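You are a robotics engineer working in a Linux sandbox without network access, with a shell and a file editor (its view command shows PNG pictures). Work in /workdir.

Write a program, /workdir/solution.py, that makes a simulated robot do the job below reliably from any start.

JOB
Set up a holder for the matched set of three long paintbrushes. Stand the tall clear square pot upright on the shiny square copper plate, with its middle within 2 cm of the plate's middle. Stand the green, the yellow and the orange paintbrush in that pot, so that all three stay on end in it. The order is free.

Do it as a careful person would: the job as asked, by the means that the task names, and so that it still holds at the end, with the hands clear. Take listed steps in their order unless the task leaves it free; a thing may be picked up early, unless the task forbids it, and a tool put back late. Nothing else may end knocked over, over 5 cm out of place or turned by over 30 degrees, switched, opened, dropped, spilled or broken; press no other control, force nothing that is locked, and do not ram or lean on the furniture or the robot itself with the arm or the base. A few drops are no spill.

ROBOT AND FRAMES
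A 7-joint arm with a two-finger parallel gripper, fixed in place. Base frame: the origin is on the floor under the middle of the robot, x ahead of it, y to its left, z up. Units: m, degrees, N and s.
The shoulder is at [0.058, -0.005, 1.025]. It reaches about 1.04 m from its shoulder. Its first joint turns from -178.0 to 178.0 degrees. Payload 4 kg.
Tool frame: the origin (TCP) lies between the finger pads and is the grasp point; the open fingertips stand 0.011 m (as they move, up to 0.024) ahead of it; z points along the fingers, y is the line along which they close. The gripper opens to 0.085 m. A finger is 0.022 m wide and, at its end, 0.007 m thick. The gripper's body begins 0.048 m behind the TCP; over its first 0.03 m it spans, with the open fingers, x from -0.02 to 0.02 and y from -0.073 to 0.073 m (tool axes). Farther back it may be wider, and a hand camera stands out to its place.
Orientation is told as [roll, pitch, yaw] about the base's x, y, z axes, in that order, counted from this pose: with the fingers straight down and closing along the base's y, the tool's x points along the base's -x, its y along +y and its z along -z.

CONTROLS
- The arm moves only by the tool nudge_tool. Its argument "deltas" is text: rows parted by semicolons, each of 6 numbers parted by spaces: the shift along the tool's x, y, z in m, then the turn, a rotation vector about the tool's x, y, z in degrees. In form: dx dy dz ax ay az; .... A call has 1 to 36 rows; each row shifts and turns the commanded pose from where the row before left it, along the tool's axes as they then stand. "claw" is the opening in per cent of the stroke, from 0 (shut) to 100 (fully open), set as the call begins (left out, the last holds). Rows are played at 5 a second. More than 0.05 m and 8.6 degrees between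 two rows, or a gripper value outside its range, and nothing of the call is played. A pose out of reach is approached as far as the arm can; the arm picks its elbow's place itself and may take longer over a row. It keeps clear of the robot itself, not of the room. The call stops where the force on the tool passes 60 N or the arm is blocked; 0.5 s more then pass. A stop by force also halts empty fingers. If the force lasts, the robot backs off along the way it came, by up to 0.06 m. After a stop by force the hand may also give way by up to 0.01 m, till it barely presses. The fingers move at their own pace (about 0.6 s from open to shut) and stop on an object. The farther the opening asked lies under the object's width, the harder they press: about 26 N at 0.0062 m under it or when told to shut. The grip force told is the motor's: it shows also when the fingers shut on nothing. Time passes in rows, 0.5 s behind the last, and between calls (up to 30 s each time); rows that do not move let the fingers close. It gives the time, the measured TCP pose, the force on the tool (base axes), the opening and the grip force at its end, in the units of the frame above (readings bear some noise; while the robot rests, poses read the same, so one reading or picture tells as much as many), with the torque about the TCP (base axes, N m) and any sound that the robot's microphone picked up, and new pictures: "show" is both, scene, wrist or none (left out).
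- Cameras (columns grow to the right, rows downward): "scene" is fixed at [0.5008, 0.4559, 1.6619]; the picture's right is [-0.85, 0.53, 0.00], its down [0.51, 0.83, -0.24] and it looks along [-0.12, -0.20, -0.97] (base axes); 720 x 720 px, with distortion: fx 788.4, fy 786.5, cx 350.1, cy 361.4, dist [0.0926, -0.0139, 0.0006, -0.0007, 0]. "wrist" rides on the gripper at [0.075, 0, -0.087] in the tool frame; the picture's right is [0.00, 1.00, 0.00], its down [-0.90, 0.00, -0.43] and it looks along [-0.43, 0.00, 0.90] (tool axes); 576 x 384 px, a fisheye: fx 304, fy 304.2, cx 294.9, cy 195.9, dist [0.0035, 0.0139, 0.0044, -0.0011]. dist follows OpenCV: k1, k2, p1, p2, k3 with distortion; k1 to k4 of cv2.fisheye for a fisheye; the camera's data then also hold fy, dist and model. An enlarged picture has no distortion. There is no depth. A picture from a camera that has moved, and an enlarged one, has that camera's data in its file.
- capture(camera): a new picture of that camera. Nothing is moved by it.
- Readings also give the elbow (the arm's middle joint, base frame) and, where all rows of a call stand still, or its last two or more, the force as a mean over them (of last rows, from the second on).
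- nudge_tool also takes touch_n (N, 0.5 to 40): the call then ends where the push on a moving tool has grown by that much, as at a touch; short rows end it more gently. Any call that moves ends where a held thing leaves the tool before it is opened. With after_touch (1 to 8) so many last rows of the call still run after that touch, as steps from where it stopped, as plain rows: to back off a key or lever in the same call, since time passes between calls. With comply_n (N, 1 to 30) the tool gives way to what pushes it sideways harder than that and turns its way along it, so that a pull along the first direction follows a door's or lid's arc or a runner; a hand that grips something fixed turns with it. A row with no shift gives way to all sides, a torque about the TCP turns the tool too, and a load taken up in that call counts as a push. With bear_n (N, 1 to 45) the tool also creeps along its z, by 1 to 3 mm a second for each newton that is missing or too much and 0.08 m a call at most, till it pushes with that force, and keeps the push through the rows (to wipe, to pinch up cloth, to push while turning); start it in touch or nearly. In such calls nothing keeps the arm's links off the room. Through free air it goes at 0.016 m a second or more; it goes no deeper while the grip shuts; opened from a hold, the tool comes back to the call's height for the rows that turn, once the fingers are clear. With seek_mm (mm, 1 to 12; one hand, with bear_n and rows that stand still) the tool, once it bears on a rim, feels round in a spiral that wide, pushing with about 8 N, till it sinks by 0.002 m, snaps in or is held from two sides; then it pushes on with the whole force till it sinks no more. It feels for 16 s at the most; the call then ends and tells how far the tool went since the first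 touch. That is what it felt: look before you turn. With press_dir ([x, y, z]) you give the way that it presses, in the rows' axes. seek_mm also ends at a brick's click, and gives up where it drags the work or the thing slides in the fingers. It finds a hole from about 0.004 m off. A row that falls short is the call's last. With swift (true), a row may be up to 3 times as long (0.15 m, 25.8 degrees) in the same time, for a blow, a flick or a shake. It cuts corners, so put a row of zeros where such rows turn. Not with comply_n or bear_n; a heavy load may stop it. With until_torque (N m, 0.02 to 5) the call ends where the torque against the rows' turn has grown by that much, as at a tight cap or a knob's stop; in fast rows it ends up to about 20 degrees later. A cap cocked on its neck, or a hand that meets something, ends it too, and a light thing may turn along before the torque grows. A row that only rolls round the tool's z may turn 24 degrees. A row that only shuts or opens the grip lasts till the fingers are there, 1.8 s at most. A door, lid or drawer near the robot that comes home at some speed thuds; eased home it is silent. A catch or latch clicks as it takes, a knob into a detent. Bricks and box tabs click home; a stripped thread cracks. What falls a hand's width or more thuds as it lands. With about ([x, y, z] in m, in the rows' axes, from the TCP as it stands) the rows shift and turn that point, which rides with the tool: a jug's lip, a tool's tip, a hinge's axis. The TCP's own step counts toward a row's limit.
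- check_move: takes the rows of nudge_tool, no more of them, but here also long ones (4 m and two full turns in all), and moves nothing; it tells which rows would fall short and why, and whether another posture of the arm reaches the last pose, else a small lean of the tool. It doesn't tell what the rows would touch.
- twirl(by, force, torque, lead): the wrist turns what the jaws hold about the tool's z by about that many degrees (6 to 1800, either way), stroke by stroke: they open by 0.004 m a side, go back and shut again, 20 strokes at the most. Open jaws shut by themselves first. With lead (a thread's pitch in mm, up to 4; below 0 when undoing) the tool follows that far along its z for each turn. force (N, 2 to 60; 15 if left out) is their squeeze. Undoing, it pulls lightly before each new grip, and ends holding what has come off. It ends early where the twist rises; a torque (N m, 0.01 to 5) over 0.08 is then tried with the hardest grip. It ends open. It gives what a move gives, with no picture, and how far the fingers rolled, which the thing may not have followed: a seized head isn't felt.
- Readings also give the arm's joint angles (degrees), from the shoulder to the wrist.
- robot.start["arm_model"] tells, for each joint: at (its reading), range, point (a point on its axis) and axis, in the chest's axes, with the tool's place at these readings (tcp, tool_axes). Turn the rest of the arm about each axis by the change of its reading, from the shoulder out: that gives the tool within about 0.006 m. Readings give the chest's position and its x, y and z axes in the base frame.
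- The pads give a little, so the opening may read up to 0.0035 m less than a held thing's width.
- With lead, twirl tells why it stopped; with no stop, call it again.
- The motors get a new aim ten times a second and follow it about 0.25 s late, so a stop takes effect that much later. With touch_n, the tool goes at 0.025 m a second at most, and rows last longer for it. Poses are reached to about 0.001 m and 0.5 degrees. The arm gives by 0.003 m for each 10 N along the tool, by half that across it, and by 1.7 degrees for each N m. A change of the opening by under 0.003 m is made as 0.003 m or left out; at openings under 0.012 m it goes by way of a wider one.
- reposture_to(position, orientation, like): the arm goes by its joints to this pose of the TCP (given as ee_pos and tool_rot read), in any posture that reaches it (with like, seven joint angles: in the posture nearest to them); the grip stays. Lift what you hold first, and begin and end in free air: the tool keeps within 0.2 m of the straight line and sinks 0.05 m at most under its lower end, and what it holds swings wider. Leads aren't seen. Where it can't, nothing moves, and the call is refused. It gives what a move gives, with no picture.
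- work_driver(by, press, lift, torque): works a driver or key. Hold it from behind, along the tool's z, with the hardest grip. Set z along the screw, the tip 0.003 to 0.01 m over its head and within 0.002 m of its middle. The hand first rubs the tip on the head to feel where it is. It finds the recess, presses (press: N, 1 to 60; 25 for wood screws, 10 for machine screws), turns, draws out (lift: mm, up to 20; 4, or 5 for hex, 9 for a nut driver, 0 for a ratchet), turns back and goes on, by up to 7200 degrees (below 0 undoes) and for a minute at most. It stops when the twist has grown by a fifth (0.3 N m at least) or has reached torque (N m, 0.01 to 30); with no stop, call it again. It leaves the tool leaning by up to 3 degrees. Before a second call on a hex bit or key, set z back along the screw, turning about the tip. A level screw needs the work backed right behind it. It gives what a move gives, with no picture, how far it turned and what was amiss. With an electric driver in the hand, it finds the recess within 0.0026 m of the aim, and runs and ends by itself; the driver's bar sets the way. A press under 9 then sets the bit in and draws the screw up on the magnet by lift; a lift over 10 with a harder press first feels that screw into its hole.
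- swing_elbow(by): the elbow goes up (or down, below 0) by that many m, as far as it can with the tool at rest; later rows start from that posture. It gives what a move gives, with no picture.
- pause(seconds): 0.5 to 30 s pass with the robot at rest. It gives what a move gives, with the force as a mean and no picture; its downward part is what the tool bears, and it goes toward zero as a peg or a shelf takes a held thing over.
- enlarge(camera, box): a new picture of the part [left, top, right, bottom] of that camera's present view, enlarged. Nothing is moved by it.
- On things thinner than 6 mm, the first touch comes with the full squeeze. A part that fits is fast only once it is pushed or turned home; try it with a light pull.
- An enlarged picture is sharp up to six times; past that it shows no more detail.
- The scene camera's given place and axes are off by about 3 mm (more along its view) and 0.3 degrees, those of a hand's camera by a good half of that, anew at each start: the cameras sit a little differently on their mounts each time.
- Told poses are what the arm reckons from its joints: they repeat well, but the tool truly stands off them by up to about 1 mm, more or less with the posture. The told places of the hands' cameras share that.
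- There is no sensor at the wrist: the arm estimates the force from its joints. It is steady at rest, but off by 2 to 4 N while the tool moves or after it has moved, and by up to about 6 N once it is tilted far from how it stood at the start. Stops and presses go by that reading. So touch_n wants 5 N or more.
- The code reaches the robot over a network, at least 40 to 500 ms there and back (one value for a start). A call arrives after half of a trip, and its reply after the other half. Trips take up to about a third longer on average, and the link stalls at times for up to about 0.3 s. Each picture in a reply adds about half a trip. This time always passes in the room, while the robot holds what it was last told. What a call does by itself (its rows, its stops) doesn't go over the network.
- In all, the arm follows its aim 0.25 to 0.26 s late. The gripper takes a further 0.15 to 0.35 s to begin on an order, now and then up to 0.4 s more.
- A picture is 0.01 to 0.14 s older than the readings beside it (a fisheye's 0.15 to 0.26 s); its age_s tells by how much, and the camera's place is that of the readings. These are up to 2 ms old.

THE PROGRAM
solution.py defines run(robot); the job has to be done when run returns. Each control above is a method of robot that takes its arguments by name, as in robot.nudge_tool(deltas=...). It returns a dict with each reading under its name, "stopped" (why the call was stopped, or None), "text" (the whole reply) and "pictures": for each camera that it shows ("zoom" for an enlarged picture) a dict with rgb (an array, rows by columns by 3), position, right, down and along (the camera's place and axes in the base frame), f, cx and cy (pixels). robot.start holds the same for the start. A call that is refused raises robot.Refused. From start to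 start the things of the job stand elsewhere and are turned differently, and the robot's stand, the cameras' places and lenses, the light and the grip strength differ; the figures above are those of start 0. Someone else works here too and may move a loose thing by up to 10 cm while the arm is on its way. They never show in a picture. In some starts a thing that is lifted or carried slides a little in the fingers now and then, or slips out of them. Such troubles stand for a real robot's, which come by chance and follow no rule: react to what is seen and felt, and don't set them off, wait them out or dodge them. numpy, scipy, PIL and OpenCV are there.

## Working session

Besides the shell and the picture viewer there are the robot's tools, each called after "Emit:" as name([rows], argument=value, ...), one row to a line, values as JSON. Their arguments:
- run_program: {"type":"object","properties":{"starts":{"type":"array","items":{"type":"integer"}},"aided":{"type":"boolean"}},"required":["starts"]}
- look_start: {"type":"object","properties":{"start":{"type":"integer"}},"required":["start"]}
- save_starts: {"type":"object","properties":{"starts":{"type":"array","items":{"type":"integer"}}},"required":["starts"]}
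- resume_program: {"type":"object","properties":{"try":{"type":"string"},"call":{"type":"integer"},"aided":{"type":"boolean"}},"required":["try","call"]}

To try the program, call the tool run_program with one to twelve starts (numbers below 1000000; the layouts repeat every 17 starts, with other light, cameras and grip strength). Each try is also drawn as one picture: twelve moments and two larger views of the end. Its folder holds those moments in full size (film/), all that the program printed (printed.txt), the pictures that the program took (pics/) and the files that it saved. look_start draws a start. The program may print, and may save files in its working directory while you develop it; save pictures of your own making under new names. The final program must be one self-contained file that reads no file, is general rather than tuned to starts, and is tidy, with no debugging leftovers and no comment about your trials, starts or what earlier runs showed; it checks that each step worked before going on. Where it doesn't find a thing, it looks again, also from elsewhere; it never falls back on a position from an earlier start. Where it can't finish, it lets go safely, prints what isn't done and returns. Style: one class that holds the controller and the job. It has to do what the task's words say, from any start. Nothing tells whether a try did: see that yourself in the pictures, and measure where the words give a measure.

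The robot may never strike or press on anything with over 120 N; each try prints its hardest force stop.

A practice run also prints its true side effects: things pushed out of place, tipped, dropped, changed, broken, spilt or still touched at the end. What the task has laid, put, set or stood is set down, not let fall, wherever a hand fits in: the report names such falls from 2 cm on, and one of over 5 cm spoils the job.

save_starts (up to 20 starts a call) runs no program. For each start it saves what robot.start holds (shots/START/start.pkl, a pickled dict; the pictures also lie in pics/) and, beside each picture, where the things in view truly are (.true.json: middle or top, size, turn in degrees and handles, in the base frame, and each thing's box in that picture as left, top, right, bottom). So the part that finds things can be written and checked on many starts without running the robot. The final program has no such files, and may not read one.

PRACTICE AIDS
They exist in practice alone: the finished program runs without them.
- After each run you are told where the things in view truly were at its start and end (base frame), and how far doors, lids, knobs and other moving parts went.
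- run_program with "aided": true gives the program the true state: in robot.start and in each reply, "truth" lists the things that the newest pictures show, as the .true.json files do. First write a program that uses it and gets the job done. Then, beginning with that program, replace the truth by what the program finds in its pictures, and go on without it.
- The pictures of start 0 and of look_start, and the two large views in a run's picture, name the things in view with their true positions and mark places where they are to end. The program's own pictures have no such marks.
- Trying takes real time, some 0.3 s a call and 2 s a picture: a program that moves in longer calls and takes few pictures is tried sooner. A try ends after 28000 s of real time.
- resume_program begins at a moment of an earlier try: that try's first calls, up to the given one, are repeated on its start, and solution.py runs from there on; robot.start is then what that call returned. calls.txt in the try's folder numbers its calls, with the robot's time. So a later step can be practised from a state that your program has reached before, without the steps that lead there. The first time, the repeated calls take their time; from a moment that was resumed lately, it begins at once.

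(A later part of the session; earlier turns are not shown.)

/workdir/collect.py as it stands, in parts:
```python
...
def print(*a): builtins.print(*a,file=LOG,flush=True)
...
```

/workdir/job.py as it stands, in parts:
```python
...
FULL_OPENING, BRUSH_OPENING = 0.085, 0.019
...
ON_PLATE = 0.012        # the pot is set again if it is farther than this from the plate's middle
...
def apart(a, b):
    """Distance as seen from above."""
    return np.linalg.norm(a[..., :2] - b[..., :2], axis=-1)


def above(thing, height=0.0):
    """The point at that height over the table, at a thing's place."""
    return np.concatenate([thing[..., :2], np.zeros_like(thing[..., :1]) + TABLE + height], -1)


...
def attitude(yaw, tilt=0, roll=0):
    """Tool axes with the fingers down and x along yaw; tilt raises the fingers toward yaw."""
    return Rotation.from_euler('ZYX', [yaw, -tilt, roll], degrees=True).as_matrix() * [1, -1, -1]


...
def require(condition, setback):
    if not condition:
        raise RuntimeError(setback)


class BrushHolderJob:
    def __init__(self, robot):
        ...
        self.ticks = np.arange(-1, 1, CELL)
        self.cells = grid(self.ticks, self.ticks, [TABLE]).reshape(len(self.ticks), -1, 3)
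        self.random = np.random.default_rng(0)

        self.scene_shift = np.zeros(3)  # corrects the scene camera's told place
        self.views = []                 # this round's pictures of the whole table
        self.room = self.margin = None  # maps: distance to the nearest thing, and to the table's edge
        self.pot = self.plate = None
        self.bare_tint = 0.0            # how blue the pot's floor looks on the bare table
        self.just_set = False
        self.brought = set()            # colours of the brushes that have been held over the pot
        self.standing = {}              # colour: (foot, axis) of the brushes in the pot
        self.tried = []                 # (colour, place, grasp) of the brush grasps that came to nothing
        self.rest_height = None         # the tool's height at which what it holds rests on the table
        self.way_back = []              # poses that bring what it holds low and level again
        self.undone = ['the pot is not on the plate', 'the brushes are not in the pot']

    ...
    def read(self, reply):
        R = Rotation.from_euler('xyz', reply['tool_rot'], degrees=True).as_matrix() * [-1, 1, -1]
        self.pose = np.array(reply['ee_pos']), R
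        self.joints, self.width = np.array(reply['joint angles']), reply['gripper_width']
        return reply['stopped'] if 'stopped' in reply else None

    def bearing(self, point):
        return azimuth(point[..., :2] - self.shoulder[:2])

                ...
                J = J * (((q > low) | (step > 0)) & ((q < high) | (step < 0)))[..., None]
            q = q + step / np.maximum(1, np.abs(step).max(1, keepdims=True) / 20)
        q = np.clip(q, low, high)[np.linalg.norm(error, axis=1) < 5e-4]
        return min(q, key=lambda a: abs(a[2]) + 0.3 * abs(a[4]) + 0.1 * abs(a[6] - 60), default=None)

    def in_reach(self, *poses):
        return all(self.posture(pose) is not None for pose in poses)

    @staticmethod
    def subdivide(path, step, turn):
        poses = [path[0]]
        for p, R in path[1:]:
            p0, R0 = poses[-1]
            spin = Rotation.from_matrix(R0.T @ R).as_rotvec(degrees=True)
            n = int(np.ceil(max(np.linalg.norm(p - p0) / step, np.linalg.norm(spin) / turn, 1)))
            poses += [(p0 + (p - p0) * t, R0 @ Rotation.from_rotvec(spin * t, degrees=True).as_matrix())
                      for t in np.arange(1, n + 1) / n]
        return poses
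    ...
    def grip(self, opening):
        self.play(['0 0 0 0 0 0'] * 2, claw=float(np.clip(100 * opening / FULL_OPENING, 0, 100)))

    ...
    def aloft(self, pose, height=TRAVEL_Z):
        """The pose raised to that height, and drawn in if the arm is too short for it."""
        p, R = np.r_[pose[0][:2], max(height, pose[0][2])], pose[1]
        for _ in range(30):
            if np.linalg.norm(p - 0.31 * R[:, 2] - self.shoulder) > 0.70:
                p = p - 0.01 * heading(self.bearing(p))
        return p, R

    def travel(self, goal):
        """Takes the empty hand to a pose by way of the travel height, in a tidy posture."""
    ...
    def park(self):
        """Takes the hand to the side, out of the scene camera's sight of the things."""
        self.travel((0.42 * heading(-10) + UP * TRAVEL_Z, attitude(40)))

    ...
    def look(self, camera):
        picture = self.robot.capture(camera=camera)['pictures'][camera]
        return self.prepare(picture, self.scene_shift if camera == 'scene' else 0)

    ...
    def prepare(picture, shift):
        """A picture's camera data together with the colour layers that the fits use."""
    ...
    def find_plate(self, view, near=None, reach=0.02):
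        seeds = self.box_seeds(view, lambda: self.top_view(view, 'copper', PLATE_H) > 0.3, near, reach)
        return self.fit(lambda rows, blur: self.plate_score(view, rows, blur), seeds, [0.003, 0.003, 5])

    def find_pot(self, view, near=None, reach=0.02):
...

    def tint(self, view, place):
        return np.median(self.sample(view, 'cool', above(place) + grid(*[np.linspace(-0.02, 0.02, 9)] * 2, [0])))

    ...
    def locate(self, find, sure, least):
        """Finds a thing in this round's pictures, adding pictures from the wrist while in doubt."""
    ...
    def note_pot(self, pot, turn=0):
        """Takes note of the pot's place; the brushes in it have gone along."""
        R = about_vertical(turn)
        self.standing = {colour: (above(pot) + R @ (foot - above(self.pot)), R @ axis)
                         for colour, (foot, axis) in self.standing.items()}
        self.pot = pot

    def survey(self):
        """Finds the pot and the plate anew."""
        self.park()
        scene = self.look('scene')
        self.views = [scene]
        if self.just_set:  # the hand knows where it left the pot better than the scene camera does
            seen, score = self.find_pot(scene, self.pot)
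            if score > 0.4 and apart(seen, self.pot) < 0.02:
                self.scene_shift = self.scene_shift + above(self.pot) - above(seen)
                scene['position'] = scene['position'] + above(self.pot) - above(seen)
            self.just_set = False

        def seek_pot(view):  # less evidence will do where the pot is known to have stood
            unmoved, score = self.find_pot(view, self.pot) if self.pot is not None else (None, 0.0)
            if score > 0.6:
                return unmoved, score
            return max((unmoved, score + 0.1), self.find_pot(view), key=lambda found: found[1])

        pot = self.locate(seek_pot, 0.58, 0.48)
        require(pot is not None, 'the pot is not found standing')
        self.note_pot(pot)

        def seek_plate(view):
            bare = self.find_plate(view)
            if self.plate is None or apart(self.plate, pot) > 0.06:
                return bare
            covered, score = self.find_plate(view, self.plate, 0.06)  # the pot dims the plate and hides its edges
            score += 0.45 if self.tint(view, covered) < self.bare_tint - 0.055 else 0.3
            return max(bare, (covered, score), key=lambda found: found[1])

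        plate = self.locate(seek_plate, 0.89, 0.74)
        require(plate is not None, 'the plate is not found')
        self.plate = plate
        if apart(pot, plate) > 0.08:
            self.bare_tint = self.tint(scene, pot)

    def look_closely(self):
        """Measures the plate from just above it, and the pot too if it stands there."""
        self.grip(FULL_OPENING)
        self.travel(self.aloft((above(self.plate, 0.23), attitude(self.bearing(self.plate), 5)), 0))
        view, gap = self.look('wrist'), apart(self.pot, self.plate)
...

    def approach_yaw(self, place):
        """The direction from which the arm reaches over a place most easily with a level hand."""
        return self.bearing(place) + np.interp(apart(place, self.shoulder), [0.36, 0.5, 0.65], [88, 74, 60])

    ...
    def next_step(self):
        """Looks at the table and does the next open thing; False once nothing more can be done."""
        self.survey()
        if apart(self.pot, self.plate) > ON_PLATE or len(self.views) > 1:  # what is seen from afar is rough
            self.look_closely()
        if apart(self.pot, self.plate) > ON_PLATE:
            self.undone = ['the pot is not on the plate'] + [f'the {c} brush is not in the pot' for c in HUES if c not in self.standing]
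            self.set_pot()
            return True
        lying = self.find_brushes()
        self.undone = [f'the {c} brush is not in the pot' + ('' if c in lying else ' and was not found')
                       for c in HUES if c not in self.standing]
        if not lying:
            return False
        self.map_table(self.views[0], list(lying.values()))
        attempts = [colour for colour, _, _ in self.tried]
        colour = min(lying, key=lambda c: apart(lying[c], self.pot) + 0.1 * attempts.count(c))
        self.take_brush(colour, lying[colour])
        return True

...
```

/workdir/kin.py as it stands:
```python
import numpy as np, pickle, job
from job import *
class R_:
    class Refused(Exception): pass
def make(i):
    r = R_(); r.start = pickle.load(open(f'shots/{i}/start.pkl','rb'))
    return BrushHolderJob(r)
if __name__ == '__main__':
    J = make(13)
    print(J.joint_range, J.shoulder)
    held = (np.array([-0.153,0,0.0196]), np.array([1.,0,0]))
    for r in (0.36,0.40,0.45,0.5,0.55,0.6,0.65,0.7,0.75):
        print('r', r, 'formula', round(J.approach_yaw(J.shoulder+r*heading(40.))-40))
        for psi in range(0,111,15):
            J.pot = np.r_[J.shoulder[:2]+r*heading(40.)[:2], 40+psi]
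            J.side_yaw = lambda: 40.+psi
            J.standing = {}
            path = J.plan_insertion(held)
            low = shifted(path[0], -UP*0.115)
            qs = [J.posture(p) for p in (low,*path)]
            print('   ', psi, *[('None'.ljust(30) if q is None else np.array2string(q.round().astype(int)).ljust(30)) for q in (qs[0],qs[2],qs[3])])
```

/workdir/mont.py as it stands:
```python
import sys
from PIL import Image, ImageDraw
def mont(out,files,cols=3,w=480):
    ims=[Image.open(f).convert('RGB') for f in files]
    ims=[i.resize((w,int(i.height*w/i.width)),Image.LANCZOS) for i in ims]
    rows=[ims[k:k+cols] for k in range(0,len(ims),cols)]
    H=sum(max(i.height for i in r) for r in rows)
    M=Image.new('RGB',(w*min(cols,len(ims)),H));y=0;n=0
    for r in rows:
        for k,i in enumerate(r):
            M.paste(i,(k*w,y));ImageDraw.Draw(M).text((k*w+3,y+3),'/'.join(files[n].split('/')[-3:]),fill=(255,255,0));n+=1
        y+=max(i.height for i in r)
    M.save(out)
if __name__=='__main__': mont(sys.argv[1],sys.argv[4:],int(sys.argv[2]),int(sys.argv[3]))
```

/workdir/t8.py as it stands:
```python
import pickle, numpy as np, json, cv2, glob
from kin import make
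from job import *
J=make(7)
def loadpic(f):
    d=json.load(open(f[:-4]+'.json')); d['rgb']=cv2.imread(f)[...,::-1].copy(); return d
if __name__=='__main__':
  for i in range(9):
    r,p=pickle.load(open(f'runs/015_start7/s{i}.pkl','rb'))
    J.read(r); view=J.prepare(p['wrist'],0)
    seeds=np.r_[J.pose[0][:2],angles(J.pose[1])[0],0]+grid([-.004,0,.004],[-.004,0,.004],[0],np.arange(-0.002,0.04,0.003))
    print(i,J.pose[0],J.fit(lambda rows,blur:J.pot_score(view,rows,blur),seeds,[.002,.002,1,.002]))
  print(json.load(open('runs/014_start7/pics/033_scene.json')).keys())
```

Emit:
run_program(starts=[112,106,129,146,120,122,130,134,135,124])

```text
start 112: the program ran to its end; ended at 415 s after 180 calls; force stops 0; side effects: none; picture: runs/024_start112/film.png
truly, at the start (base frame, m): clear brush pot middle [0.445, 0.557, 0.779], turned -57.0 degrees; copper plate middle [0.325, 0.515, 0.721], turned -124.0 degrees; paintbrush middle [0.653, 0.11, 0.725], turned -83.0 degrees; clear pot top [0.445, 0.557, 0.724], turned -57.0 degrees; paintbrush middle [0.604, 0.415, 0.725], turned 129.0 degrees; paintbrush middle [0.667, 0.272, 0.725], turned 123.0 degrees
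truly, at the end (base frame, m): clear brush pot middle [0.325, 0.516, 0.781], turned -51.0 degrees; copper plate middle [0.325, 0.515, 0.721], turned -124.0 degrees; paintbrush middle [0.317, 0.525, 0.812], turned 129.0 degrees; clear pot top [0.325, 0.516, 0.726], turned -51.0 degrees; paintbrush middle [0.301, 0.513, 0.812], turned 143.0 degrees; paintbrush middle [0.333, 0.539, 0.812], turned 118.0 degrees
Setback: the yellow brush is no longer between the fingers.
Done: the pot stands on the plate with the three brushes in it.

start 106: the program ran to its end; ended at 266 s after 134 calls; force stops 0; side effects: none; picture: runs/024_start106/film.png
truly, at the start (base frame, m): clear brush pot middle [0.506, 0.519, 0.779], turned -73.0 degrees; copper plate middle [0.351, 0.41, 0.721], turned 121.0 degrees; paintbrush middle [0.536, 0.34, 0.725], turned -42.0 degrees; clear pot top [0.506, 0.519, 0.724], turned -73.0 degrees; paintbrush middle [0.568, 0.146, 0.725], turned -121.0 degrees; paintbrush middle [0.351, 0.294, 0.725], turned -123.0 degrees; scratch art board middle [0.744, 0.235, 0.721], turned -45.0 degrees; blank plywood gift tag middle [0.857, 0.105, 0.721], turned -45.0 degrees
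truly, at the end (base frame, m): clear brush pot middle [0.351, 0.411, 0.781], turned -51.0 degrees; copper plate middle [0.351, 0.41, 0.721], turned 121.0 degrees; paintbrush middle [0.359, 0.434, 0.812], turned 120.0 degrees; clear pot top [0.351, 0.411, 0.726], turned -51.0 degrees; paintbrush middle [0.344, 0.421, 0.812], turned 131.0 degrees; paintbrush middle [0.328, 0.408, 0.812], turned 142.0 degrees
Done: the pot stands on the plate with the three brushes in it.

start 129: the program ran to its end; ended at 518 s after 239 calls; force stops 0; side effects: none; picture: runs/024_start129/film.png
truly, at the start (base frame, m): clear brush pot middle [0.445, 0.557, 0.779], turned -57.0 degrees; copper plate middle [0.325, 0.515, 0.721], turned -124.0 degrees; paintbrush middle [0.653, 0.11, 0.725], turned -83.0 degrees; clear pot top [0.445, 0.557, 0.724], turned -57.0 degrees; paintbrush middle [0.605, 0.415, 0.725], turned 129.0 degrees; paintbrush middle [0.667, 0.272, 0.725], turned 123.0 degrees
truly, at the end (base frame, m): clear brush pot middle [0.325, 0.515, 0.781], turned -51.0 degrees; copper plate middle [0.325, 0.515, 0.721], turned -124.0 degrees; paintbrush middle [0.317, 0.525, 0.812], turned 131.0 degrees; clear pot top [0.325, 0.515, 0.726], turned -51.0 degrees; paintbrush middle [0.3, 0.511, 0.812], turned 146.0 degrees; paintbrush middle [0.332, 0.537, 0.812], turned 120.0 degrees
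Done: the pot stands on the plate with the three brushes in it.

start 146: the program ran to its end; ended at 291 s after 149 calls; force stops 0; side effects: none; picture: runs/024_start146/film.png
truly, at the start (base frame, m): clear brush pot middle [0.445, 0.557, 0.779], turned -57.0 degrees; copper plate middle [0.325, 0.515, 0.721], turned -124.0 degrees; paintbrush middle [0.653, 0.11, 0.725], turned -83.0 degrees; clear pot top [0.445, 0.557, 0.724], turned -57.0 degrees; paintbrush middle [0.604, 0.415, 0.725], turned 129.0 degrees; paintbrush middle [0.667, 0.272, 0.725], turned 123.0 degrees; wet plaster plaque middle [0.636, 0.473, 0.724], turned -45.0 degrees; folded card middle [0.243, 0.617, 0.767], turned -33.0 degrees
truly, at the end (base frame, m): clear brush pot middle [0.326, 0.515, 0.781], turned -50.0 degrees; copper plate middle [0.325, 0.515, 0.721], turned -124.0 degrees; paintbrush middle [0.319, 0.525, 0.812], turned 128.0 degrees; clear pot top [0.326, 0.515, 0.726], turned -50.0 degrees; paintbrush middle [0.302, 0.511, 0.812], turned 143.0 degrees; paintbrush middle [0.334, 0.538, 0.812], turned 119.0 degrees
Setback: the yellow brush is no longer between the fingers.
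Done: the pot stands on the plate with the three brushes in it.

start 120: the program ran to its end; ended at 282 s after 147 calls; force stops 0; side effects: none; picture: runs/024_start120/film.png
truly, at the start (base frame, m): clear brush pot middle [0.352, 0.383, 0.779], turned 117.0 degrees; copper plate middle [0.295, 0.465, 0.721], turned 94.0 degrees; paintbrush middle [0.381, 0.209, 0.725], turned 172.0 degrees; clear pot top [0.352, 0.383, 0.724], turned 117.0 degrees; paintbrush middle [0.6, 0.241, 0.725], turned -126.0 degrees; paintbrush middle [0.612, 0.137, 0.725], turned -118.0 degrees; folded card middle [0.172, 0.546, 0.767], turned -33.0 degrees; green paper middle [0.141, 0.566, 0.72], its own corners [[-0.009, 0.562, 0.72], [0.123, 0.417, 0.72], [0.291, 0.57, 0.72], [0.159, 0.715, 0.72]], 100% lying open; dry clay piece middle [0.277, 0.577, 0.73], turned -95.0 degrees; crumpled tissue middle [0.206, 0.642, 0.726], turned 31.0 degrees; clay snail middle [0.254, 0.668, 0.738], turned 155.0 degrees; clay hedgehog middle [0.319, 0.614, 0.733], turned 145.0 degrees; slime cup middle [0.096, 0.701, 0.737], turned -45.0 degrees; spatula middle [0.036, 0.682, 0.721], turned 10.0 degrees; dry clay piece middle [0.215, 0.696, 0.728], turned -95.0 degrees; clay duck middle [0.284, 0.695, 0.749], turned 120.0 degrees
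truly, at the end (base frame, m): clear brush pot middle [0.295, 0.465, 0.781], turned 136.0 degrees; copper plate middle [0.295, 0.465, 0.721], turned 94.0 degrees; paintbrush middle [0.271, 0.458, 0.812], turned 151.0 degrees; clear pot top [0.295, 0.465, 0.726], turned 136.0 degrees; paintbrush middle [0.3, 0.488, 0.812], turned 126.0 degrees; paintbrush middle [0.286, 0.474, 0.812], turned 135.0 degrees
Setback: the green brush is no longer between the fingers.
Done: the pot stands on the plate with the three brushes in it.

start 122: the program ran to its end; ended at 274 s after 153 calls; force stops 0; side effects: none; picture: runs/024_start122/film.png
truly, at the start (base frame, m): clear brush pot middle [0.277, 0.355, 0.779], turned -134.0 degrees; copper plate middle [0.339, 0.414, 0.721], turned -112.0 degrees; paintbrush middle [0.287, 0.259, 0.725], turned -43.0 degrees; clear pot top [0.277, 0.355, 0.724], turned -134.0 degrees; paintbrush middle [0.582, 0.138, 0.725], turned -86.0 degrees; paintbrush middle [0.469, 0.305, 0.725], turned 123.0 degrees; folded card middle [0.137, 0.581, 0.767], turned -33.0 degrees; green paper middle [0.106, 0.601, 0.72], its own corners [[-0.044, 0.597, 0.72], [0.088, 0.452, 0.72], [0.256, 0.605, 0.72], [0.124, 0.75, 0.72]], 100% lying open; dry clay piece middle [0.242, 0.613, 0.73], turned -95.0 degrees; crumpled tissue middle [0.171, 0.677, 0.726], turned 31.0 degrees; clay hedgehog middle [0.283, 0.649, 0.733], turned 145.0 degrees; clay snail middle [0.219, 0.703, 0.738], turned 155.0 degrees; slime cup middle [0.061, 0.737, 0.737], turned -45.0 degrees; spatula middle [0.001, 0.717, 0.721], turned 10.0 degrees; dry clay piece middle [0.179, 0.731, 0.728], turned -95.0 degrees; toothpick middle [-0.064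, 0.714, 0.721], turned -107.0 degrees
truly, at the end (base frame, m): clear brush pot middle [0.341, 0.414, 0.781], turned -139.0 degrees; copper plate middle [0.339, 0.414, 0.721], turned -112.0 degrees; paintbrush middle [0.317, 0.409, 0.812], turned 145.0 degrees; clear pot top [0.341, 0.414, 0.726], turned -139.0 degrees; paintbrush middle [0.329, 0.426, 0.816], turned 131.0 degrees; paintbrush middle [0.348, 0.436, 0.812], turned 119.0 degrees
Done: the pot stands on the plate with the three brushes in it.

start 130: the program ran to its end; ended at 334 s after 151 calls; force stops 0; side effects: none; picture: runs/024_start130/film.png
truly, at the start (base frame, m): clear brush pot middle [0.468, 0.505, 0.779], turned -24.0 degrees; copper plate middle [0.262, 0.417, 0.721], turned -89.0 degrees; paintbrush middle [0.44, 0.219, 0.725], turned -72.0 degrees; clear pot top [0.468, 0.505, 0.724], turned -24.0 degrees; paintbrush middle [0.637, 0.192, 0.725], turned -132.0 degrees; paintbrush middle [0.44, 0.374, 0.725], turned -35.0 degrees; wet plaster plaque middle [0.601, 0.437, 0.724], turned -45.0 degrees; folded card middle [0.208, 0.581, 0.767], turned -33.0 degrees
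truly, at the end (base frame, m): clear brush pot middle [0.261, 0.417, 0.781], turned -38.0 degrees; copper plate middle [0.262, 0.417, 0.721], turned -89.0 degrees; paintbrush middle [0.238, 0.407, 0.812], turned 159.0 degrees; clear pot top [0.261, 0.417, 0.726], turned -38.0 degrees; paintbrush middle [0.252, 0.425, 0.812], turned 144.0 degrees; paintbrush middle [0.264, 0.441, 0.812], turned 131.0 degrees
Setback: the orange brush is no longer between the fingers.
Done: the pot stands on the plate with the three brushes in it.

start 134: the program ran to its end; ended at 261 s after 133 calls; force stops 0; side effects: none; picture: runs/024_start134/film.png
truly, at the start (base frame, m): clear brush pot middle [0.5, 0.514, 0.779], turned -141.0 degrees; copper plate middle [0.364, 0.5, 0.721], turned 159.0 degrees; paintbrush middle [0.62, 0.134, 0.725], turned 149.0 degrees; clear pot top [0.5, 0.514, 0.724], turned -141.0 degrees; paintbrush middle [0.401, 0.243, 0.725], turned -42.0 degrees; paintbrush middle [0.511, 0.363, 0.725], turned 146.0 degrees; folded card middle [0.208, 0.581, 0.767], turned -33.0 degrees; green paper middle [0.177, 0.601, 0.72], its own corners [[0.027, 0.597, 0.72], [0.159, 0.452, 0.72], [0.326, 0.605, 0.72], [0.194, 0.75, 0.72]], 100% lying open; dry clay piece middle [0.312, 0.613, 0.73], turned -95.0 degrees; crumpled tissue middle [0.242, 0.678, 0.726], turned 31.0 degrees; clay hedgehog middle [0.354, 0.649, 0.733], turned 145.0 degrees; clay snail middle [0.29, 0.703, 0.738], turned 155.0 degrees; slime cup middle [0.131, 0.737, 0.737], turned -45.0 degrees; spatula middle [0.072, 0.717, 0.721], turned 10.0 degrees; dry clay piece middle [0.25, 0.731, 0.728], turned -95.0 degrees; dry clay piece middle [0.374, 0.68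, 0.729], turned -95.0 degrees
truly, at the end (base frame, m): clear brush pot middle [0.365, 0.5, 0.781], turned -145.0 degrees; copper plate middle [0.364, 0.5, 0.721], turned 159.0 degrees; paintbrush middle [0.358, 0.511, 0.812], turned 124.0 degrees; clear pot top [0.365, 0.5, 0.726], turned -145.0 degrees; paintbrush middle [0.373, 0.521, 0.812], turned 115.0 degrees; paintbrush middle [0.34, 0.497, 0.812], turned 140.0 degrees
Done: the pot stands on the plate with the three brushes in it.

start 135: the program ran to its end; ended at 275 s after 146 calls; force stops 0; side effects: none; picture: runs/024_start135/film.png
truly, at the start (base frame, m): clear brush pot middle [0.561, 0.641, 0.779], turned 55.0 degrees; copper plate middle [0.376, 0.451, 0.721], turned 118.0 degrees; paintbrush middle [0.513, 0.115, 0.725], turned 122.0 degrees; clear pot top [0.561, 0.641, 0.724], turned 55.0 degrees; paintbrush middle [0.51, 0.217, 0.725], turned 136.0 degrees; paintbrush middle [0.554, 0.263, 0.725], turned -29.0 degrees; scratch art board middle [0.779, 0.27, 0.721], turned -45.0 degrees
truly, at the end (base frame, m): clear brush pot middle [0.374, 0.454, 0.781], turned 34.0 degrees; copper plate middle [0.376, 0.451, 0.721], turned 118.0 degrees; paintbrush middle [0.365, 0.463, 0.812], turned 124.0 degrees; clear pot top [0.374, 0.454, 0.726], turned 34.0 degrees; paintbrush middle [0.383, 0.475, 0.812], turned 114.0 degrees; paintbrush middle [0.349, 0.452, 0.812], turned 136.0 degrees
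Setback: the pot is not where it was seen.
Done: the pot stands on the plate with the three brushes in it.

start 124: the program ran to its end; ended at 312 s after 164 calls; force stops 0; side effects: none; picture: runs/024_start124/film.png
truly, at the start (base frame, m): clear brush pot middle [0.37, 0.547, 0.779], turned 159.0 degrees; copper plate middle [0.321, 0.406, 0.721], turned 7.0 degrees; paintbrush middle [0.504, 0.42, 0.724], turned -37.0 degrees; clear pot top [0.37, 0.547, 0.724], turned 159.0 degrees; paintbrush middle [0.486, 0.219, 0.725], turned -38.0 degrees; paintbrush middle [0.714, 0.296, 0.725], turned -60.0 degrees; wet plaster plaque middle [0.636, 0.473, 0.724], turned -45.0 degrees; folded card middle [0.243, 0.617, 0.767], turned -33.0 degrees
truly, at the end (base frame, m): clear brush pot middle [0.319, 0.406, 0.781], turned 134.0 degrees; copper plate middle [0.321, 0.406, 0.721], turned 7.0 degrees; paintbrush middle [0.296, 0.401, 0.812], turned 147.0 degrees; clear pot top [0.319, 0.406, 0.726], turned 134.0 degrees; paintbrush middle [0.31, 0.414, 0.812], turned 134.0 degrees; paintbrush middle [0.326, 0.429, 0.812], turned 122.0 degrees
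Setback: the yellow brush is no longer between the fingers.
Setback: the yellow brush slipped from its grip.
Done: the pot stands on the plate with the three brushes in it.
```

```bash
cd /workdir && grep -E "find_plate|find_pot |choose_|SETB|find_lying|find_standing" runs/024_start129/log.txt | cut -c1-130; echo; grep -E "choose_|SETB|plan_carry|CHECK" runs/024_start112/log.txt | cut -c1-130
```

```text
    find_pot [] ([ 0.4447  0.5588 33.416 ], 0.6466) 1.3s
    find_plate [] ([ 0.3241  0.5156 55.6962], 0.9757) 0.2s
    find_plate [0.028] ([ 0.3263  0.5151 56.0179], 0.9709) 0.1s
    choose_pot_grasp [] (33.4160, 0) 0.0s
    find_pot [] ([ 0.447   0.5582 33.0454], 0.7611) 0.1s
    find_pot [0.012] ([ 0.445   0.5567 33.2893], 0.6311) 0.1s
    find_pot [] ([ 0.3257  0.5155 38.4467], 0.8022) 0.1s
    find_pot [] ([ 0.3224  0.5182 38.0709], 0.8344) 0.1s
    find_pot [] ([ 0.3263  0.5151 38.1149], 0.8347) 0.1s
    find_plate [] ([ 0.1149  0.6282 33.1293], 0.5362) 0.2s
    find_plate [0.06] ([ 0.3291  0.5118 57.0648], 0.4085) 0.1s
    find_plate [] ([ 0.6453  0.4698 39.3376], 0.5345) 0.1s
    find_plate [0.06] ([ 0.3249  0.5141 56.4129], 0.3521) 0.1s
    find_plate [] ([ 0.9097  0.1932 45.0725], 0.5927) 0.1s
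    find_plate [0.06] ([ 0.3261  0.5173 57.1918], 0.3688) 0.1s
    find_plate [] ([ 0.2237  0.7339 40.2173], 0.5588) 0.1s
    find_plate [0.06] ([ 0.3248  0.5132 56.1689], 0.4435) 0.1s
    find_plate [0.028] ([ 0.3267  0.5158 56.1142], 0.6090) 0.1s
    find_pot [0.028] ([ 0.3253  0.5156 38.3946], 0.8570) 0.1s
    find_lying ['green'] ([  0.6543   0.1045 276.3836], 0.9474) 0.3s
    find_lying ['yellow'] ([  0.6058   0.4127 128.6981], 0.8819) 0.3s
    find_lying ['orange'] ([  0.668    0.2691 122.7593], 0.9043) 0.5s
    choose_brush_grasp ['yellow'] ((0.1000, 0, 0), False) 0.0s
    find_lying ['yellow'] ([  0.6036   0.4147 128.6226], 0.9652) 0.2s
    find_lying ['yellow', 0.012] ([  0.6037   0.4142 128.6165], 0.9283) 0.2s
    find_pot [] ([ 0.3263  0.5151 37.9984], 0.8351) 0.1s
    find_plate [] ([ 0.1149  0.6278 33.1537], 0.5273) 0.2s
    find_plate [0.06] ([ 0.329   0.5119 57.0702], 0.4071) 0.1s
    find_plate [] ([ 0.6277  0.4826 39.9072], 0.5445) 0.1s
    find_plate [0.06] ([ 0.3245  0.5154 57.9169], 0.3479) 0.1s
    find_plate [] ([ 0.9474  0.1552 44.8315], 0.5557) 0.1s
    find_plate [0.06] ([ 0.3271  0.5168 56.6101], 0.3588) 0.1s
    find_plate [] ([ 0.2278  0.7357 43.9643], 0.5381) 0.1s
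    find_plate [0.06] ([ 0.3243  0.5131 55.6031], 0.4298) 0.1s
    find_plate [0.028] ([ 0.3275  0.5174 56.9553], 0.6055) 0.1s
    find_pot [0.028] ([ 0.3255  0.5159 38.1079], 0.8526) 0.1s
    find_lying ['green'] ([  0.6543   0.1042 276.1978], 0.9476) 0.3s
    find_lying ['yellow'] ([ 0.5291  0.3727 97.9653], 0.8840) 0.3s
    find_lying ['orange'] ([  0.6681   0.2691 122.6916], 0.9041) 0.5s
    choose_brush_grasp ['yellow'] ((0.1530, 0, 0), True) 0.0s
    find_lying ['yellow'] ([ 0.5261  0.3747 97.945 ], 0.9499) 0.2s
    find_lying ['yellow', 0.012] ([ 0.5262  0.3743 98.3049], 0.9604) 0.2s
    find_pot [0.11] ([ 0.2189  0.5278 16.0329], 0.2935) 0.7s
    find_pot [0.004] ([0.3386 0.5155 6.789 ], 0.1730) 0.1s
    find_standing ['yellow'] (([0.3313 0.4895 0.726 ], [-0.3213  0.224   0.9201]), 0.9266) 0.2s
    find_pot [] ([ 0.326   0.5151 38.0394], 0.8133) 0.1s
    find_plate [] ([ 0.1144  0.6308 44.1854], 0.5304) 0.2s
    find_plate [0.06] ([ 0.3289  0.5117 57.5758], 0.3971) 0.1s
    find_plate [] ([ 0.6234  0.4893 26.0104], 0.4233) 0.1s
    find_plate [0.06] ([ 0.3257  0.515  57.3278], 0.3379) 0.1s
    find_plate [] ([ 0.9472  0.1552 44.4389], 0.5337) 0.1s
    find_plate [0.06] ([ 0.3262  0.5169 58.1394], 0.3481) 0.1s
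    find_plate [] ([ 0.2198  0.7243 54.6624], 0.6487) 0.1s
    find_plate [0.06] ([ 0.3247  0.5135 57.3654], 0.4315) 0.1s
    find_plate [0.028] ([ 0.3276  0.5173 55.6657], 0.5761) 0.1s
    find_pot [0.028] ([ 0.3253  0.5156 39.1524], 0.8086) 0.1s
    find_lying ['green'] ([  0.6542   0.1042 276.1814], 0.9481) 0.3s
    find_lying ['yellow'] ([  0.2176   0.6082 134.4863], 0.3095) 0.3s
    find_lying ['orange'] ([  0.6687   0.2685 122.5733], 0.9042) 0.5s
    choose_brush_grasp ['orange'] ((0.1530, 0, 0), True) 0.0s
    find_lying ['orange'] ([  0.6659   0.2713 122.5156], 0.9663) 0.2s
    find_lying ['orange', 0.012] ([  0.666    0.2713 122.9903], 0.9288) 0.2s
    find_pot [0.11] ([ 0.2847  0.4409 32.9682], 0.2193) 0.7s
    find_pot [0.004] ([ 0.324   0.5176 41.0335], 0.1334) 0.1s
    find_standing ['yellow'] (([0.3315 0.4889 0.726 ], [-0.3291  0.226   0.9168]), 0.9384) 0.2s
    find_standing ['orange'] (([0.3498 0.5014 0.726 ], [-0.2024  0.3731  0.9054]), 0.9627) 0.2s
    find_pot [] ([ 0.3262  0.515  38.0655], 0.8040) 0.1s
    find_plate [] ([ 0.1146  0.631  44.5426], 0.5327) 0.2s
    find_plate [0.06] ([ 0.3289  0.5115 57.3362], 0.4136) 0.1s
    find_plate [] ([ 0.6305  0.4815 39.892 ], 0.5055) 0.1s
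    find_plate [0.06] ([ 0.3253  0.5144 55.6071], 0.3439) 0.1s
    find_plate [] ([ 0.9075  0.1949 47.3559], 0.5722) 0.1s
    find_plate [0.06] ([ 0.3262  0.5172 56.434 ], 0.3688) 0.1s
    find_plate [] ([ 0.1093  0.6303 42.0165], 0.5078) 0.1s
    find_plate [0.06] ([ 0.324   0.5137 54.5992], 0.4537) 0.1s
    find_plate [0.028] ([ 0.3277  0.5173 57.0748], 0.5977) 0.1s
    find_pot [0.028] ([ 0.3253  0.5155 39.5186], 0.7726) 0.1s
    find_lying ['green'] ([  0.6545   0.1046 276.55  ], 0.9468) 0.3s
    find_lying ['yellow'] ([  0.8784   0.3232 314.5449], 0.3119) 0.3s
    find_lying ['orange'] ([ -0.1161   0.5188 223.3277], 0.4278) 0.5s
    choose_brush_grasp ['green'] ((0.1530, 0, 0), True) 0.0s
    find_lying ['green'] ([  0.6537   0.1078 276.1555], 0.9246) 0.2s
    find_lying ['green', 0.012] ([  0.6537   0.1077 276.0592], 0.9616) 0.2s
    find_pot [0.11] ([ 0.2791  0.6266 41.4501], 0.2405) 0.7s
    find_pot [0.004] ([ 0.3257  0.5078 -8.0278], 0.0856) 0.1s
    find_standing ['green'] (([0.3416 0.4926 0.726 ], [-0.2607  0.3311  0.9069]), 0.9294) 0.2s
    find_standing ['yellow'] (([0.3316 0.4889 0.726 ], [-0.3284  0.2214  0.9182]), 0.9356) 0.2s
    find_standing ['orange'] (([0.3505 0.5022 0.726 ], [-0.1943  0.3587  0.913 ]), 0.9570) 0.2s
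    find_pot [] ([ 0.3263  0.515  37.9932], 0.7837) 0.1s
    find_plate [] ([ 0.1146  0.6279 33.2699], 0.5193) 0.3s
    find_plate [0.06] ([ 0.3289  0.5115 57.1143], 0.3962) 0.1s
    find_plate [] ([ 0.6295  0.4825 38.9719], 0.5574) 0.1s
    find_plate [0.06] ([ 0.3265  0.5146 55.3699], 0.3555) 0.1s
    find_plate [] ([ 0.9475  0.1549 43.5968], 0.5430) 0.1s
    find_plate [0.06] ([ 0.3263  0.5163 57.4806], 0.3597) 0.1s
    find_plate [] ([ 0.1093  0.6326 30.3036], 0.5167) 0.1s
    find_plate [0.06] ([ 0.3246  0.5129 55.4267], 0.4294) 0.1s
    find_plate [0.028] ([ 0.3273  0.5168 55.6502], 0.5277) 0.1s
    find_pot [0.028] ([ 0.3253  0.5157 38.6222], 0.7819) 0.1s
    find_lying ['green'] ([  0.2391   0.6309 127.576 ], 0.3085) 0.3s
    find_lying ['yellow'] ([  0.8814   0.3197 314.1996], 0.3116) 0.3s
    find_lying ['orange'] ([ -0.1149   0.5199 223.1598], 0.4344) 0.5s

    choose_pot_grasp [] (33.3168, 0) 0.0s
    choose_brush_grasp ['yellow'] ((0.1000, 0, 0), False) 0.0s
    plan_carry []  0.0s
SETBACK the yellow brush is no longer between the fingers
    choose_brush_grasp ['yellow'] ((0.1530, 0, 0), True) 0.0s
    plan_carry []  0.0s
    choose_brush_grasp ['orange'] ((0.1530, 0, 0), True) 0.0s
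    plan_carry []  0.0s
    choose_brush_grasp ['green'] ((0.1530, 0, 0), True) 0.0s
    plan_carry []  0.0s
```

```bash
cd /workdir && grep -E "tint" runs/024_start129/log.txt | head -8; ls runs/024_start129/pics/*.png | sed -n 12,24p | xargs -n1 basename | tr '\n' ' '
```

```text
    tint [] 0.13471432 0.0s
    tint [] 0.027783265 0.0s
    tint [] 0.03884411 0.0s
    tint [] 0.04757204 0.0s
    tint [] -0.009561176 0.0s
    tint [] 0.028077064 0.0s
    tint [] 0.040690396 0.0s
    tint [] 0.04865186 0.0s
033_wrist.png 036_wrist.png 038_wrist.png 040_wrist.png 045_wrist.png 051_scene.png 056_wrist.png 061_wrist.png 066_wrist.png 072_wrist.png 079_wrist.png 086_wrist.png 089_wrist.png 
```

```bash
cd /workdir && P=runs/024_start129/pics; python3 mont.py v/a.png 2 700 $P/051_scene.png $P/072_wrist.png $P/045_wrist.png $P/056_wrist.png
```

```text
(no output)
```

View /workdir/v/a.png

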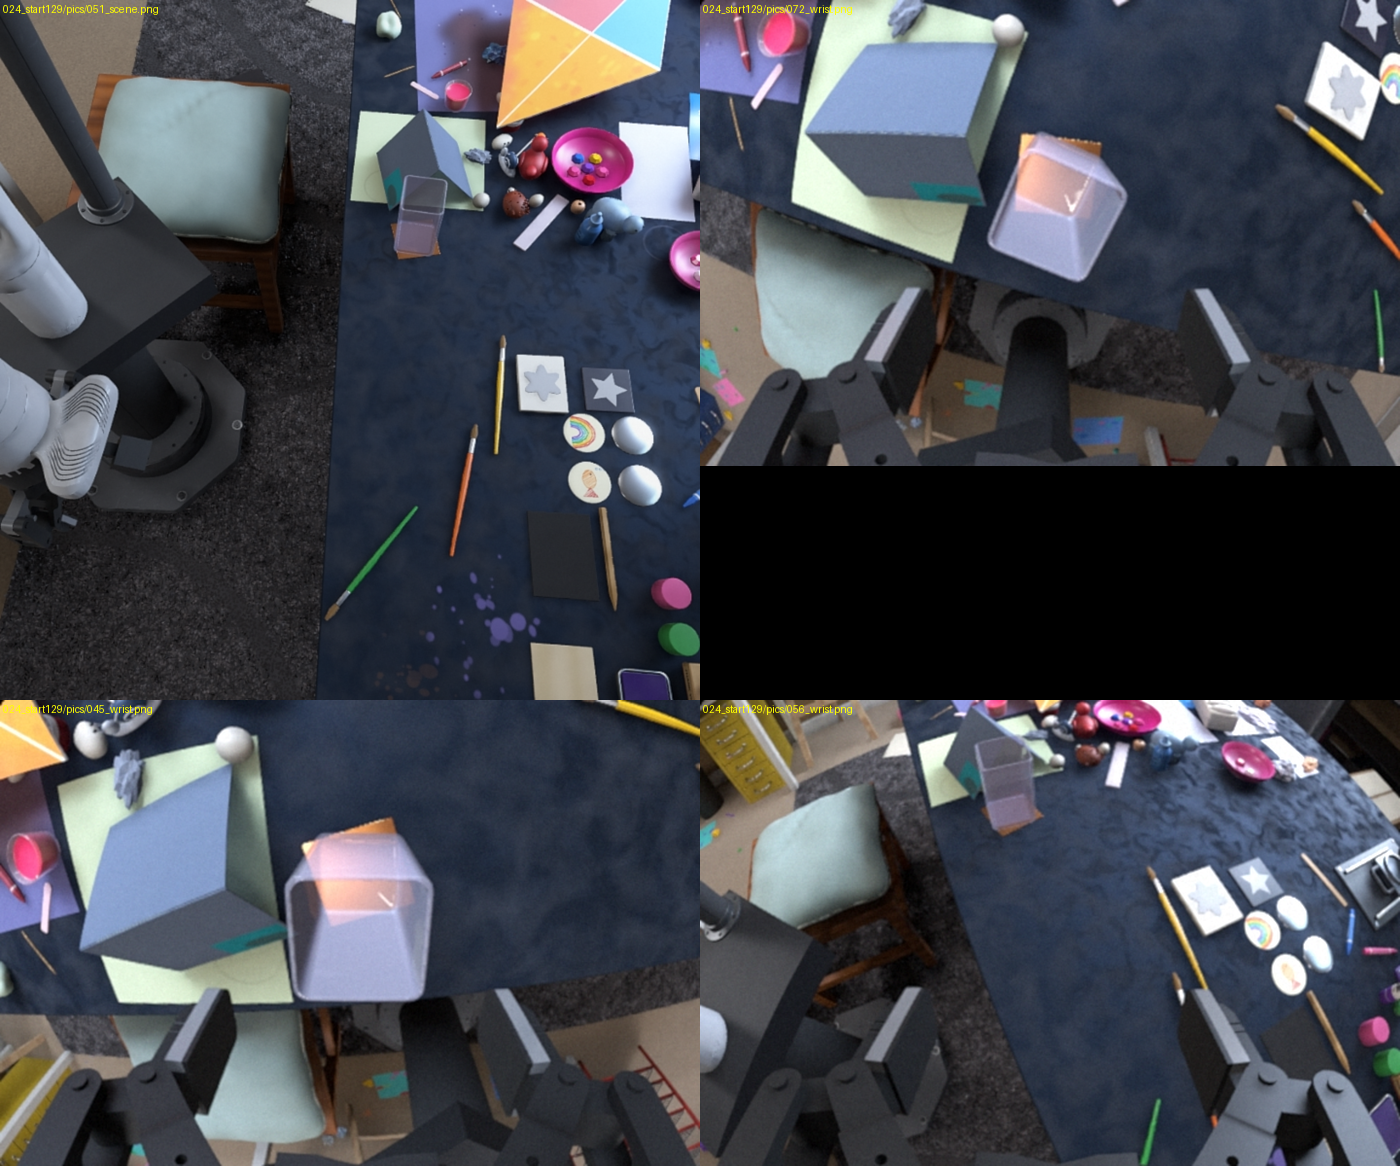

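```bash
cd /workdir && cat > t32.py <<'E'
import re,glob,json,numpy as np
from t8 import *
from multiprocessing import Pool
def one(run):
    log=open(f'{run}/log.txt').read()
    out=[]
    fs=sorted(glob.glob(f'{run}/pics/*_wrist.png'))
    pots=[np.array(list(map(float,m.split()))) for m in re.findall(r'find_pot \[0.012\] \(\[(.*?)\]',log)]
    pls=[(np.array(list(map(float,m.split()))),float(s)) for m,s in re.findall(r'find_plate \[[\d.]*\] \(\[(.*?)\], ([\d.]+)',log)]
    if not pots: return run,out
    plate=[p for p,s in pls if s>0.94][:2][-1] if [p for p,s in pls if s>0.94] else None
    if plate is None: return run,out
    neg=pos=0
    for f in fs[1:]:
        d=loadpic(f); p=np.array(d['position']); a=np.array(d['along'])
        if not 0.97<p[2]<1.06 or a[2]>-0.8: continue
        v=None
        if neg<2 and apart(p,pots[0])<0.13:
            v=J.prepare(d,0); po,s=J.find_pot(v,pots[0],0.012)
            if s>0.6 and apart(po,plate)>0.12:
                neg+=1; out.append(('neg',round(J.find_plate(v,po,0.012)[1],2),round(float(J.tint(v,po)),2)))
        if pos<2 and apart(p,plate)<0.1:
            v=J.prepare(d,0); po,s=J.find_pot(v,plate,0.012)
            if s>0.6:
                pos+=1; pl,sc=J.find_plate(v,plate,0.028); out.append(('pos',round(sc,2),round(float(J.tint(v,po)),2),round(float(apart(pl,plate))*1000)))
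        if neg and pos==2: break
    return run,out
if __name__=='__main__':
    runs=sorted(r for r in glob.glob('runs/0[12]*_start*') if glob.glob(r+'/log.txt') and r[5:8]>='016')
    with Pool(6) as p:
        for r,o in p.map(one,runs): print(r,o)
E
OMP_NUM_THREADS=1 python3 t32.py
```

```text
runs/016_start1 [('pos', 0.76, 0.0, 2)]
runs/016_start3 [('pos', 0.58, -0.04, 1)]
runs/016_start4 [('neg', 0.15, 0.05), ('pos', 0.58, -0.01, 3)]
runs/016_start5 [('neg', 0.26, 0.06), ('pos', 0.69, -0.01, 2), ('pos', 0.79, -0.01, 4)]
runs/016_start6 [('neg', 0.12, 0.02), ('pos', 0.83, -0.15, 0)]
runs/016_start7 [('neg', 0.12, 0.09), ('pos', 0.57, 0.0, 1)]
runs/017_start10 [('neg', 0.08, 0.05), ('neg', 0.06, 0.06), ('pos', 0.72, -0.13, 1)]
runs/017_start11 [('neg', 0.26, 0.09), ('pos', 0.75, -0.0, 1)]
runs/017_start12 [('neg', 0.05, 0.07), ('pos', 0.7, -0.13, 1)]
runs/017_start3 [('pos', 0.59, -0.03, 1)]
runs/017_start5 [('neg', 0.26, 0.06), ('pos', 0.67, -0.01, 2)]
runs/017_start6 [('neg', 0.13, 0.02), ('pos', 0.85, -0.16, 0)]
runs/017_start8 [('neg', 0.21, 0.09), ('pos', 0.58, 0.04, 1)]
runs/018_start14 [('neg', 0.06, 0.12), ('pos', 0.39, 0.05, 1)]
runs/018_start15 [('neg', 0.09, 0.07), ('neg', 0.08, 0.07), ('pos', 0.82, -0.06, 0)]
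runs/018_start16 [('neg', 0.1, 0.09), ('pos', 0.53, -0.07, 1)]
runs/018_start5 [('neg', 0.26, 0.06), ('pos', 0.72, 0.0, 1)]
runs/019_start15 [('neg', 0.09, 0.07), ('neg', 0.09, 0.07), ('pos', 0.78, -0.06, 1)]
runs/019_start16 [('neg', 0.1, 0.08), ('pos', 0.53, -0.07, 1)]
runs/019_start20 [('pos', 0.67, -0.08, 1)]
runs/019_start22 [('neg', 0.09, 0.14), ('pos', 0.53, 0.01, 1)]
runs/020_start17 [('neg', 0.07, 0.09), ('pos', 0.69, -0.07, 0), ('pos', 0.74, -0.07, 0)]
runs/020_start28 [('neg', 0.05, 0.06), ('pos', 0.78, -0.07, 1), ('pos', 0.79, -0.08, 0)]
runs/022_start28 [('neg', 0.05, 0.06), ('pos', 0.79, -0.07, 1), ('pos', 0.79, -0.08, 1)]
runs/022_start37 [('pos', 0.57, -0.0, 1), ('pos', 0.57, -0.05, 1)]
runs/023_start102 [('neg', 0.09, 0.05), ('pos', 0.72, -0.14, 1)]
runs/023_start103 [('pos', 0.59, -0.03, 1)]
runs/023_start104 [('neg', 0.12, 0.01), ('pos', 0.57, -0.05, 1)]
runs/023_start106 [('neg', 0.15, 0.02), ('pos', 0.73, -0.07, 1), ('pos', 0.5, -0.07, 4)]
runs/023_start108 [('neg', 0.09, -0.02), ('pos', 0.79, -0.21, 1)]
runs/023_start109 [('neg', 0.22, 0.08), ('pos', 0.47, 0.05, 1)]
runs/023_start110 [('neg', 0.08, -0.03), ('pos', 0.73, -0.16, 1)]
runs/023_start111 [('neg', 0.17, 0.07), ('pos', 0.57, -0.0, 1)]
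runs/023_start112 [('neg', 0.12, 0.0), ('neg', 0.08, 0.01), ('pos', 0.8, -0.16, 1), ('pos', 0.83, -0.18, 1)]
runs/023_start114 [('neg', 0.08, 0.03), ('pos', 0.79, -0.21, 0)]
runs/023_start115 [('neg', 0.1, 0.07), ('pos', 0.62, -0.03, 2)]
runs/023_start116 [('neg', 0.07, 0.09), ('pos', 0.55, -0.01, 4)]
runs/024_start106 [('neg', 0.15, 0.02), ('pos', 0.74, -0.07, 0)]
runs/024_start112 [('neg', 0.12, 0.0), ('neg', 0.07, 0.01), ('pos', 0.8, -0.16, 1), ('pos', 0.81, -0.19, 1)]
runs/024_start120 [('pos', 0.74, -0.03, 1)]
runs/024_start122 [('pos', 0.57, -0.01, 0)]
runs/024_start124 [('neg', 0.27, 0.02), ('pos', 0.66, -0.05, 2)]
runs/024_start129 [('neg', 0.27, 0.09), ('neg', 0.16, 0.11), ('pos', 0.68, -0.03, 2), ('pos', 0.61, -0.1, 1)]
runs/024_start130 [('neg', 0.05, 0.07), ('pos', 0.61, -0.04, 1)]
runs/024_start134 [('neg', 0.07, 0.08), ('neg', 0.13, 0.09), ('pos', 0.73, -0.07, 0)]
runs/024_start135 [('neg', 0.1, 0.05), ('neg', 0.06, 0.05), ('pos', 0.8, -0.06, 6)]
runs/024_start146 [('neg', 0.07, 0.07), ('neg', 0.25, 0.08), ('pos', 0.65, -0.01, 1)]
```

```bash
cd /workdir && python3 - <<'E'
s=open('job.py').read()
a=s.index("    def survey(self):"); b=s.index("    def approach_yaw(self, place):")
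new='''    def survey(self):
        """Finds the pot and the plate anew."""
        self.park()
        scene = self.look('scene')
        self.views = [scene]
        if self.just_set:  # the hand knows where it left the pot better than the scene camera does
            seen, score = self.find_pot(scene, self.pot)
            if score > 0.4 and apart(seen, self.pot) < 0.02:
                self.scene_shift = self.scene_shift + above(self.pot) - above(seen)
                scene['position'] = scene['position'] + above(self.pot) - above(seen)
            self.just_set = False

        def seek_pot(view):  # less evidence will do where the pot is known to have stood
            unmoved, score = self.find_pot(view, self.pot) if self.pot is not None else (None, 0.0)
            if score > 0.6:
                return unmoved, score
            return max((unmoved, score + 0.14), self.find_pot(view), key=lambda found: found[1])

        pot = self.locate(seek_pot, 0.58, 0.48)
        require(pot is not None, 'the pot is not found standing')
        self.settled = self.settled and len(self.views) == 1 and apart(pot, self.pot) < 0.005
        self.note_pot(pot)
        self.seek_plate()
        self.settled = apart(self.pot, self.plate) < ON_PLATE

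    def seek_plate(self):
        """The pot dims the plate and hides its edges, so under the pot the plate is made out only from close by."""
        bare, score = self.find_plate(self.views[0])
        elsewhere = score > 0.89 and apart(bare, self.pot) > 0.06
        if self.plate is not None and apart(self.plate, self.pot) < 0.06 and not elsewhere:
            if self.settled or self.look_closely(self.plate, 0.32):
                return
        self.settled = False
        plate = self.locate(self.find_plate, 0.89, 0.74)
        if plate is None:
            require(self.look_closely(self.pot, 0.25), 'the plate is not found')
        else:
            require(self.look_closely(plate, 0.72 if apart(plate, self.pot) > 0.14 else 0.32),
                    'the plate is not where it was seen')

    def look_closely(self, place, least):
        """Measures the plate from just above a place, and the pot too if it stands there; False if no plate is seen."""
        self.grip(FULL_OPENING)
        self.travel(self.aloft((above(place, 0.23), attitude(self.bearing(place), 5)), 0))
        view = self.look('wrist')
        if apart(self.pot, place) < 0.06:
            pot, score = self.find_pot(view, self.pot, 0.028)
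            require(score > 0.4, 'the pot is not where it was seen')
            if apart(pot, self.pot) > 0.004:
                self.note_pot(pot)
        plate, score = self.find_plate(view, place, 0.028)
        if score > least:
            self.plate = plate
        return score > least

'''
s=s[:a]+new+s[b:]
a=s.index("    def tint(self, view, place):"); b=s.index("    @staticmethod\n    def lying_line")
s=s[:a]+s[b:]
s=s.replace('''        self.bare_tint = 0.0            # how blue the pot's floor looks on the bare table
        self.just_set = False
''','''        self.just_set = False           # the hand has let go of the pot since the last look at the table
        self.settled = False            # the pot was seen on the plate from close by and has not moved since
''')
s=s.replace('''        if apart(self.pot, self.plate) > ON_PLATE or len(self.views) > 1:  # what is seen from afar is rough
            self.look_closely()
        if apart(self.pot, self.plate) > ON_PLATE:
''','''        if not self.settled:
''')
open('job.py','w').write(s)
d=open('devtail.py').read().replace(" tint "," ")
open('devtail.py','w').write(d)
E
grep -n "tint\|settled\|just_set" job.py; cat hook1.py; awk 'length>120{print FILENAME": "FNR": "length}' job.py
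```

```text
114:        self.just_set = False           # the hand has let go of the pot since the last look at the table
115:        self.settled = False            # the pot was seen on the plate from close by and has not moved since
492:        """Foot and axis of that brush, as it leans across the pot, and its score. The pot's wall tints what is
549:        if self.just_set:  # the hand knows where it left the pot better than the scene camera does
554:            self.just_set = False
564:        self.settled = self.settled and len(self.views) == 1 and apart(pot, self.pot) < 0.005
567:        self.settled = apart(self.pot, self.plate) < ON_PLATE
574:            if self.settled or self.look_closely(self.plate, 0.32):
576:        self.settled = False
673:        self.just_set = True
869:        if not self.settled:

# ---- temporary fault injection: misplace the pot at first, and once more with brushes in it
_pg = BrushHolderJob.pot_grasp
def _pg2(self, yaw, tilt):
    a, b, (p, R) = _pg(self, yaw, tilt)
    return a, b, (p + getattr(self, 'bias', np.array([0.02, -0.012, 0])), R)
BrushHolderJob.pot_grasp = _pg2
_sp = BrushHolderJob.set_pot
def _sp2(self):
    _sp(self)
    self.bias = np.zeros(3)
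BrushHolderJob.set_pot = _sp2
_fb = BrushHolderJob.take_brush
def _tb2(self, colour, brush):
    if len(self.standing) == 2 and not getattr(self, 'did', 0):
        self.did = 1
        self.bias = np.array([0.07, -0.05, 0])
        _log('INJECT move with brushes')
        return self.set_pot()
    return _fb(self, colour, brush)
BrushHolderJob.take_brush = _tb2
job.py: 158: 125
job.py: 269: 123
job.py: 340: 122
job.py: 359: 128
job.py: 422: 125
job.py: 438: 121
job.py: 608: 133
job.py: 731: 142
job.py: 733: 123
job.py: 739: 129
job.py: 870: 136
```

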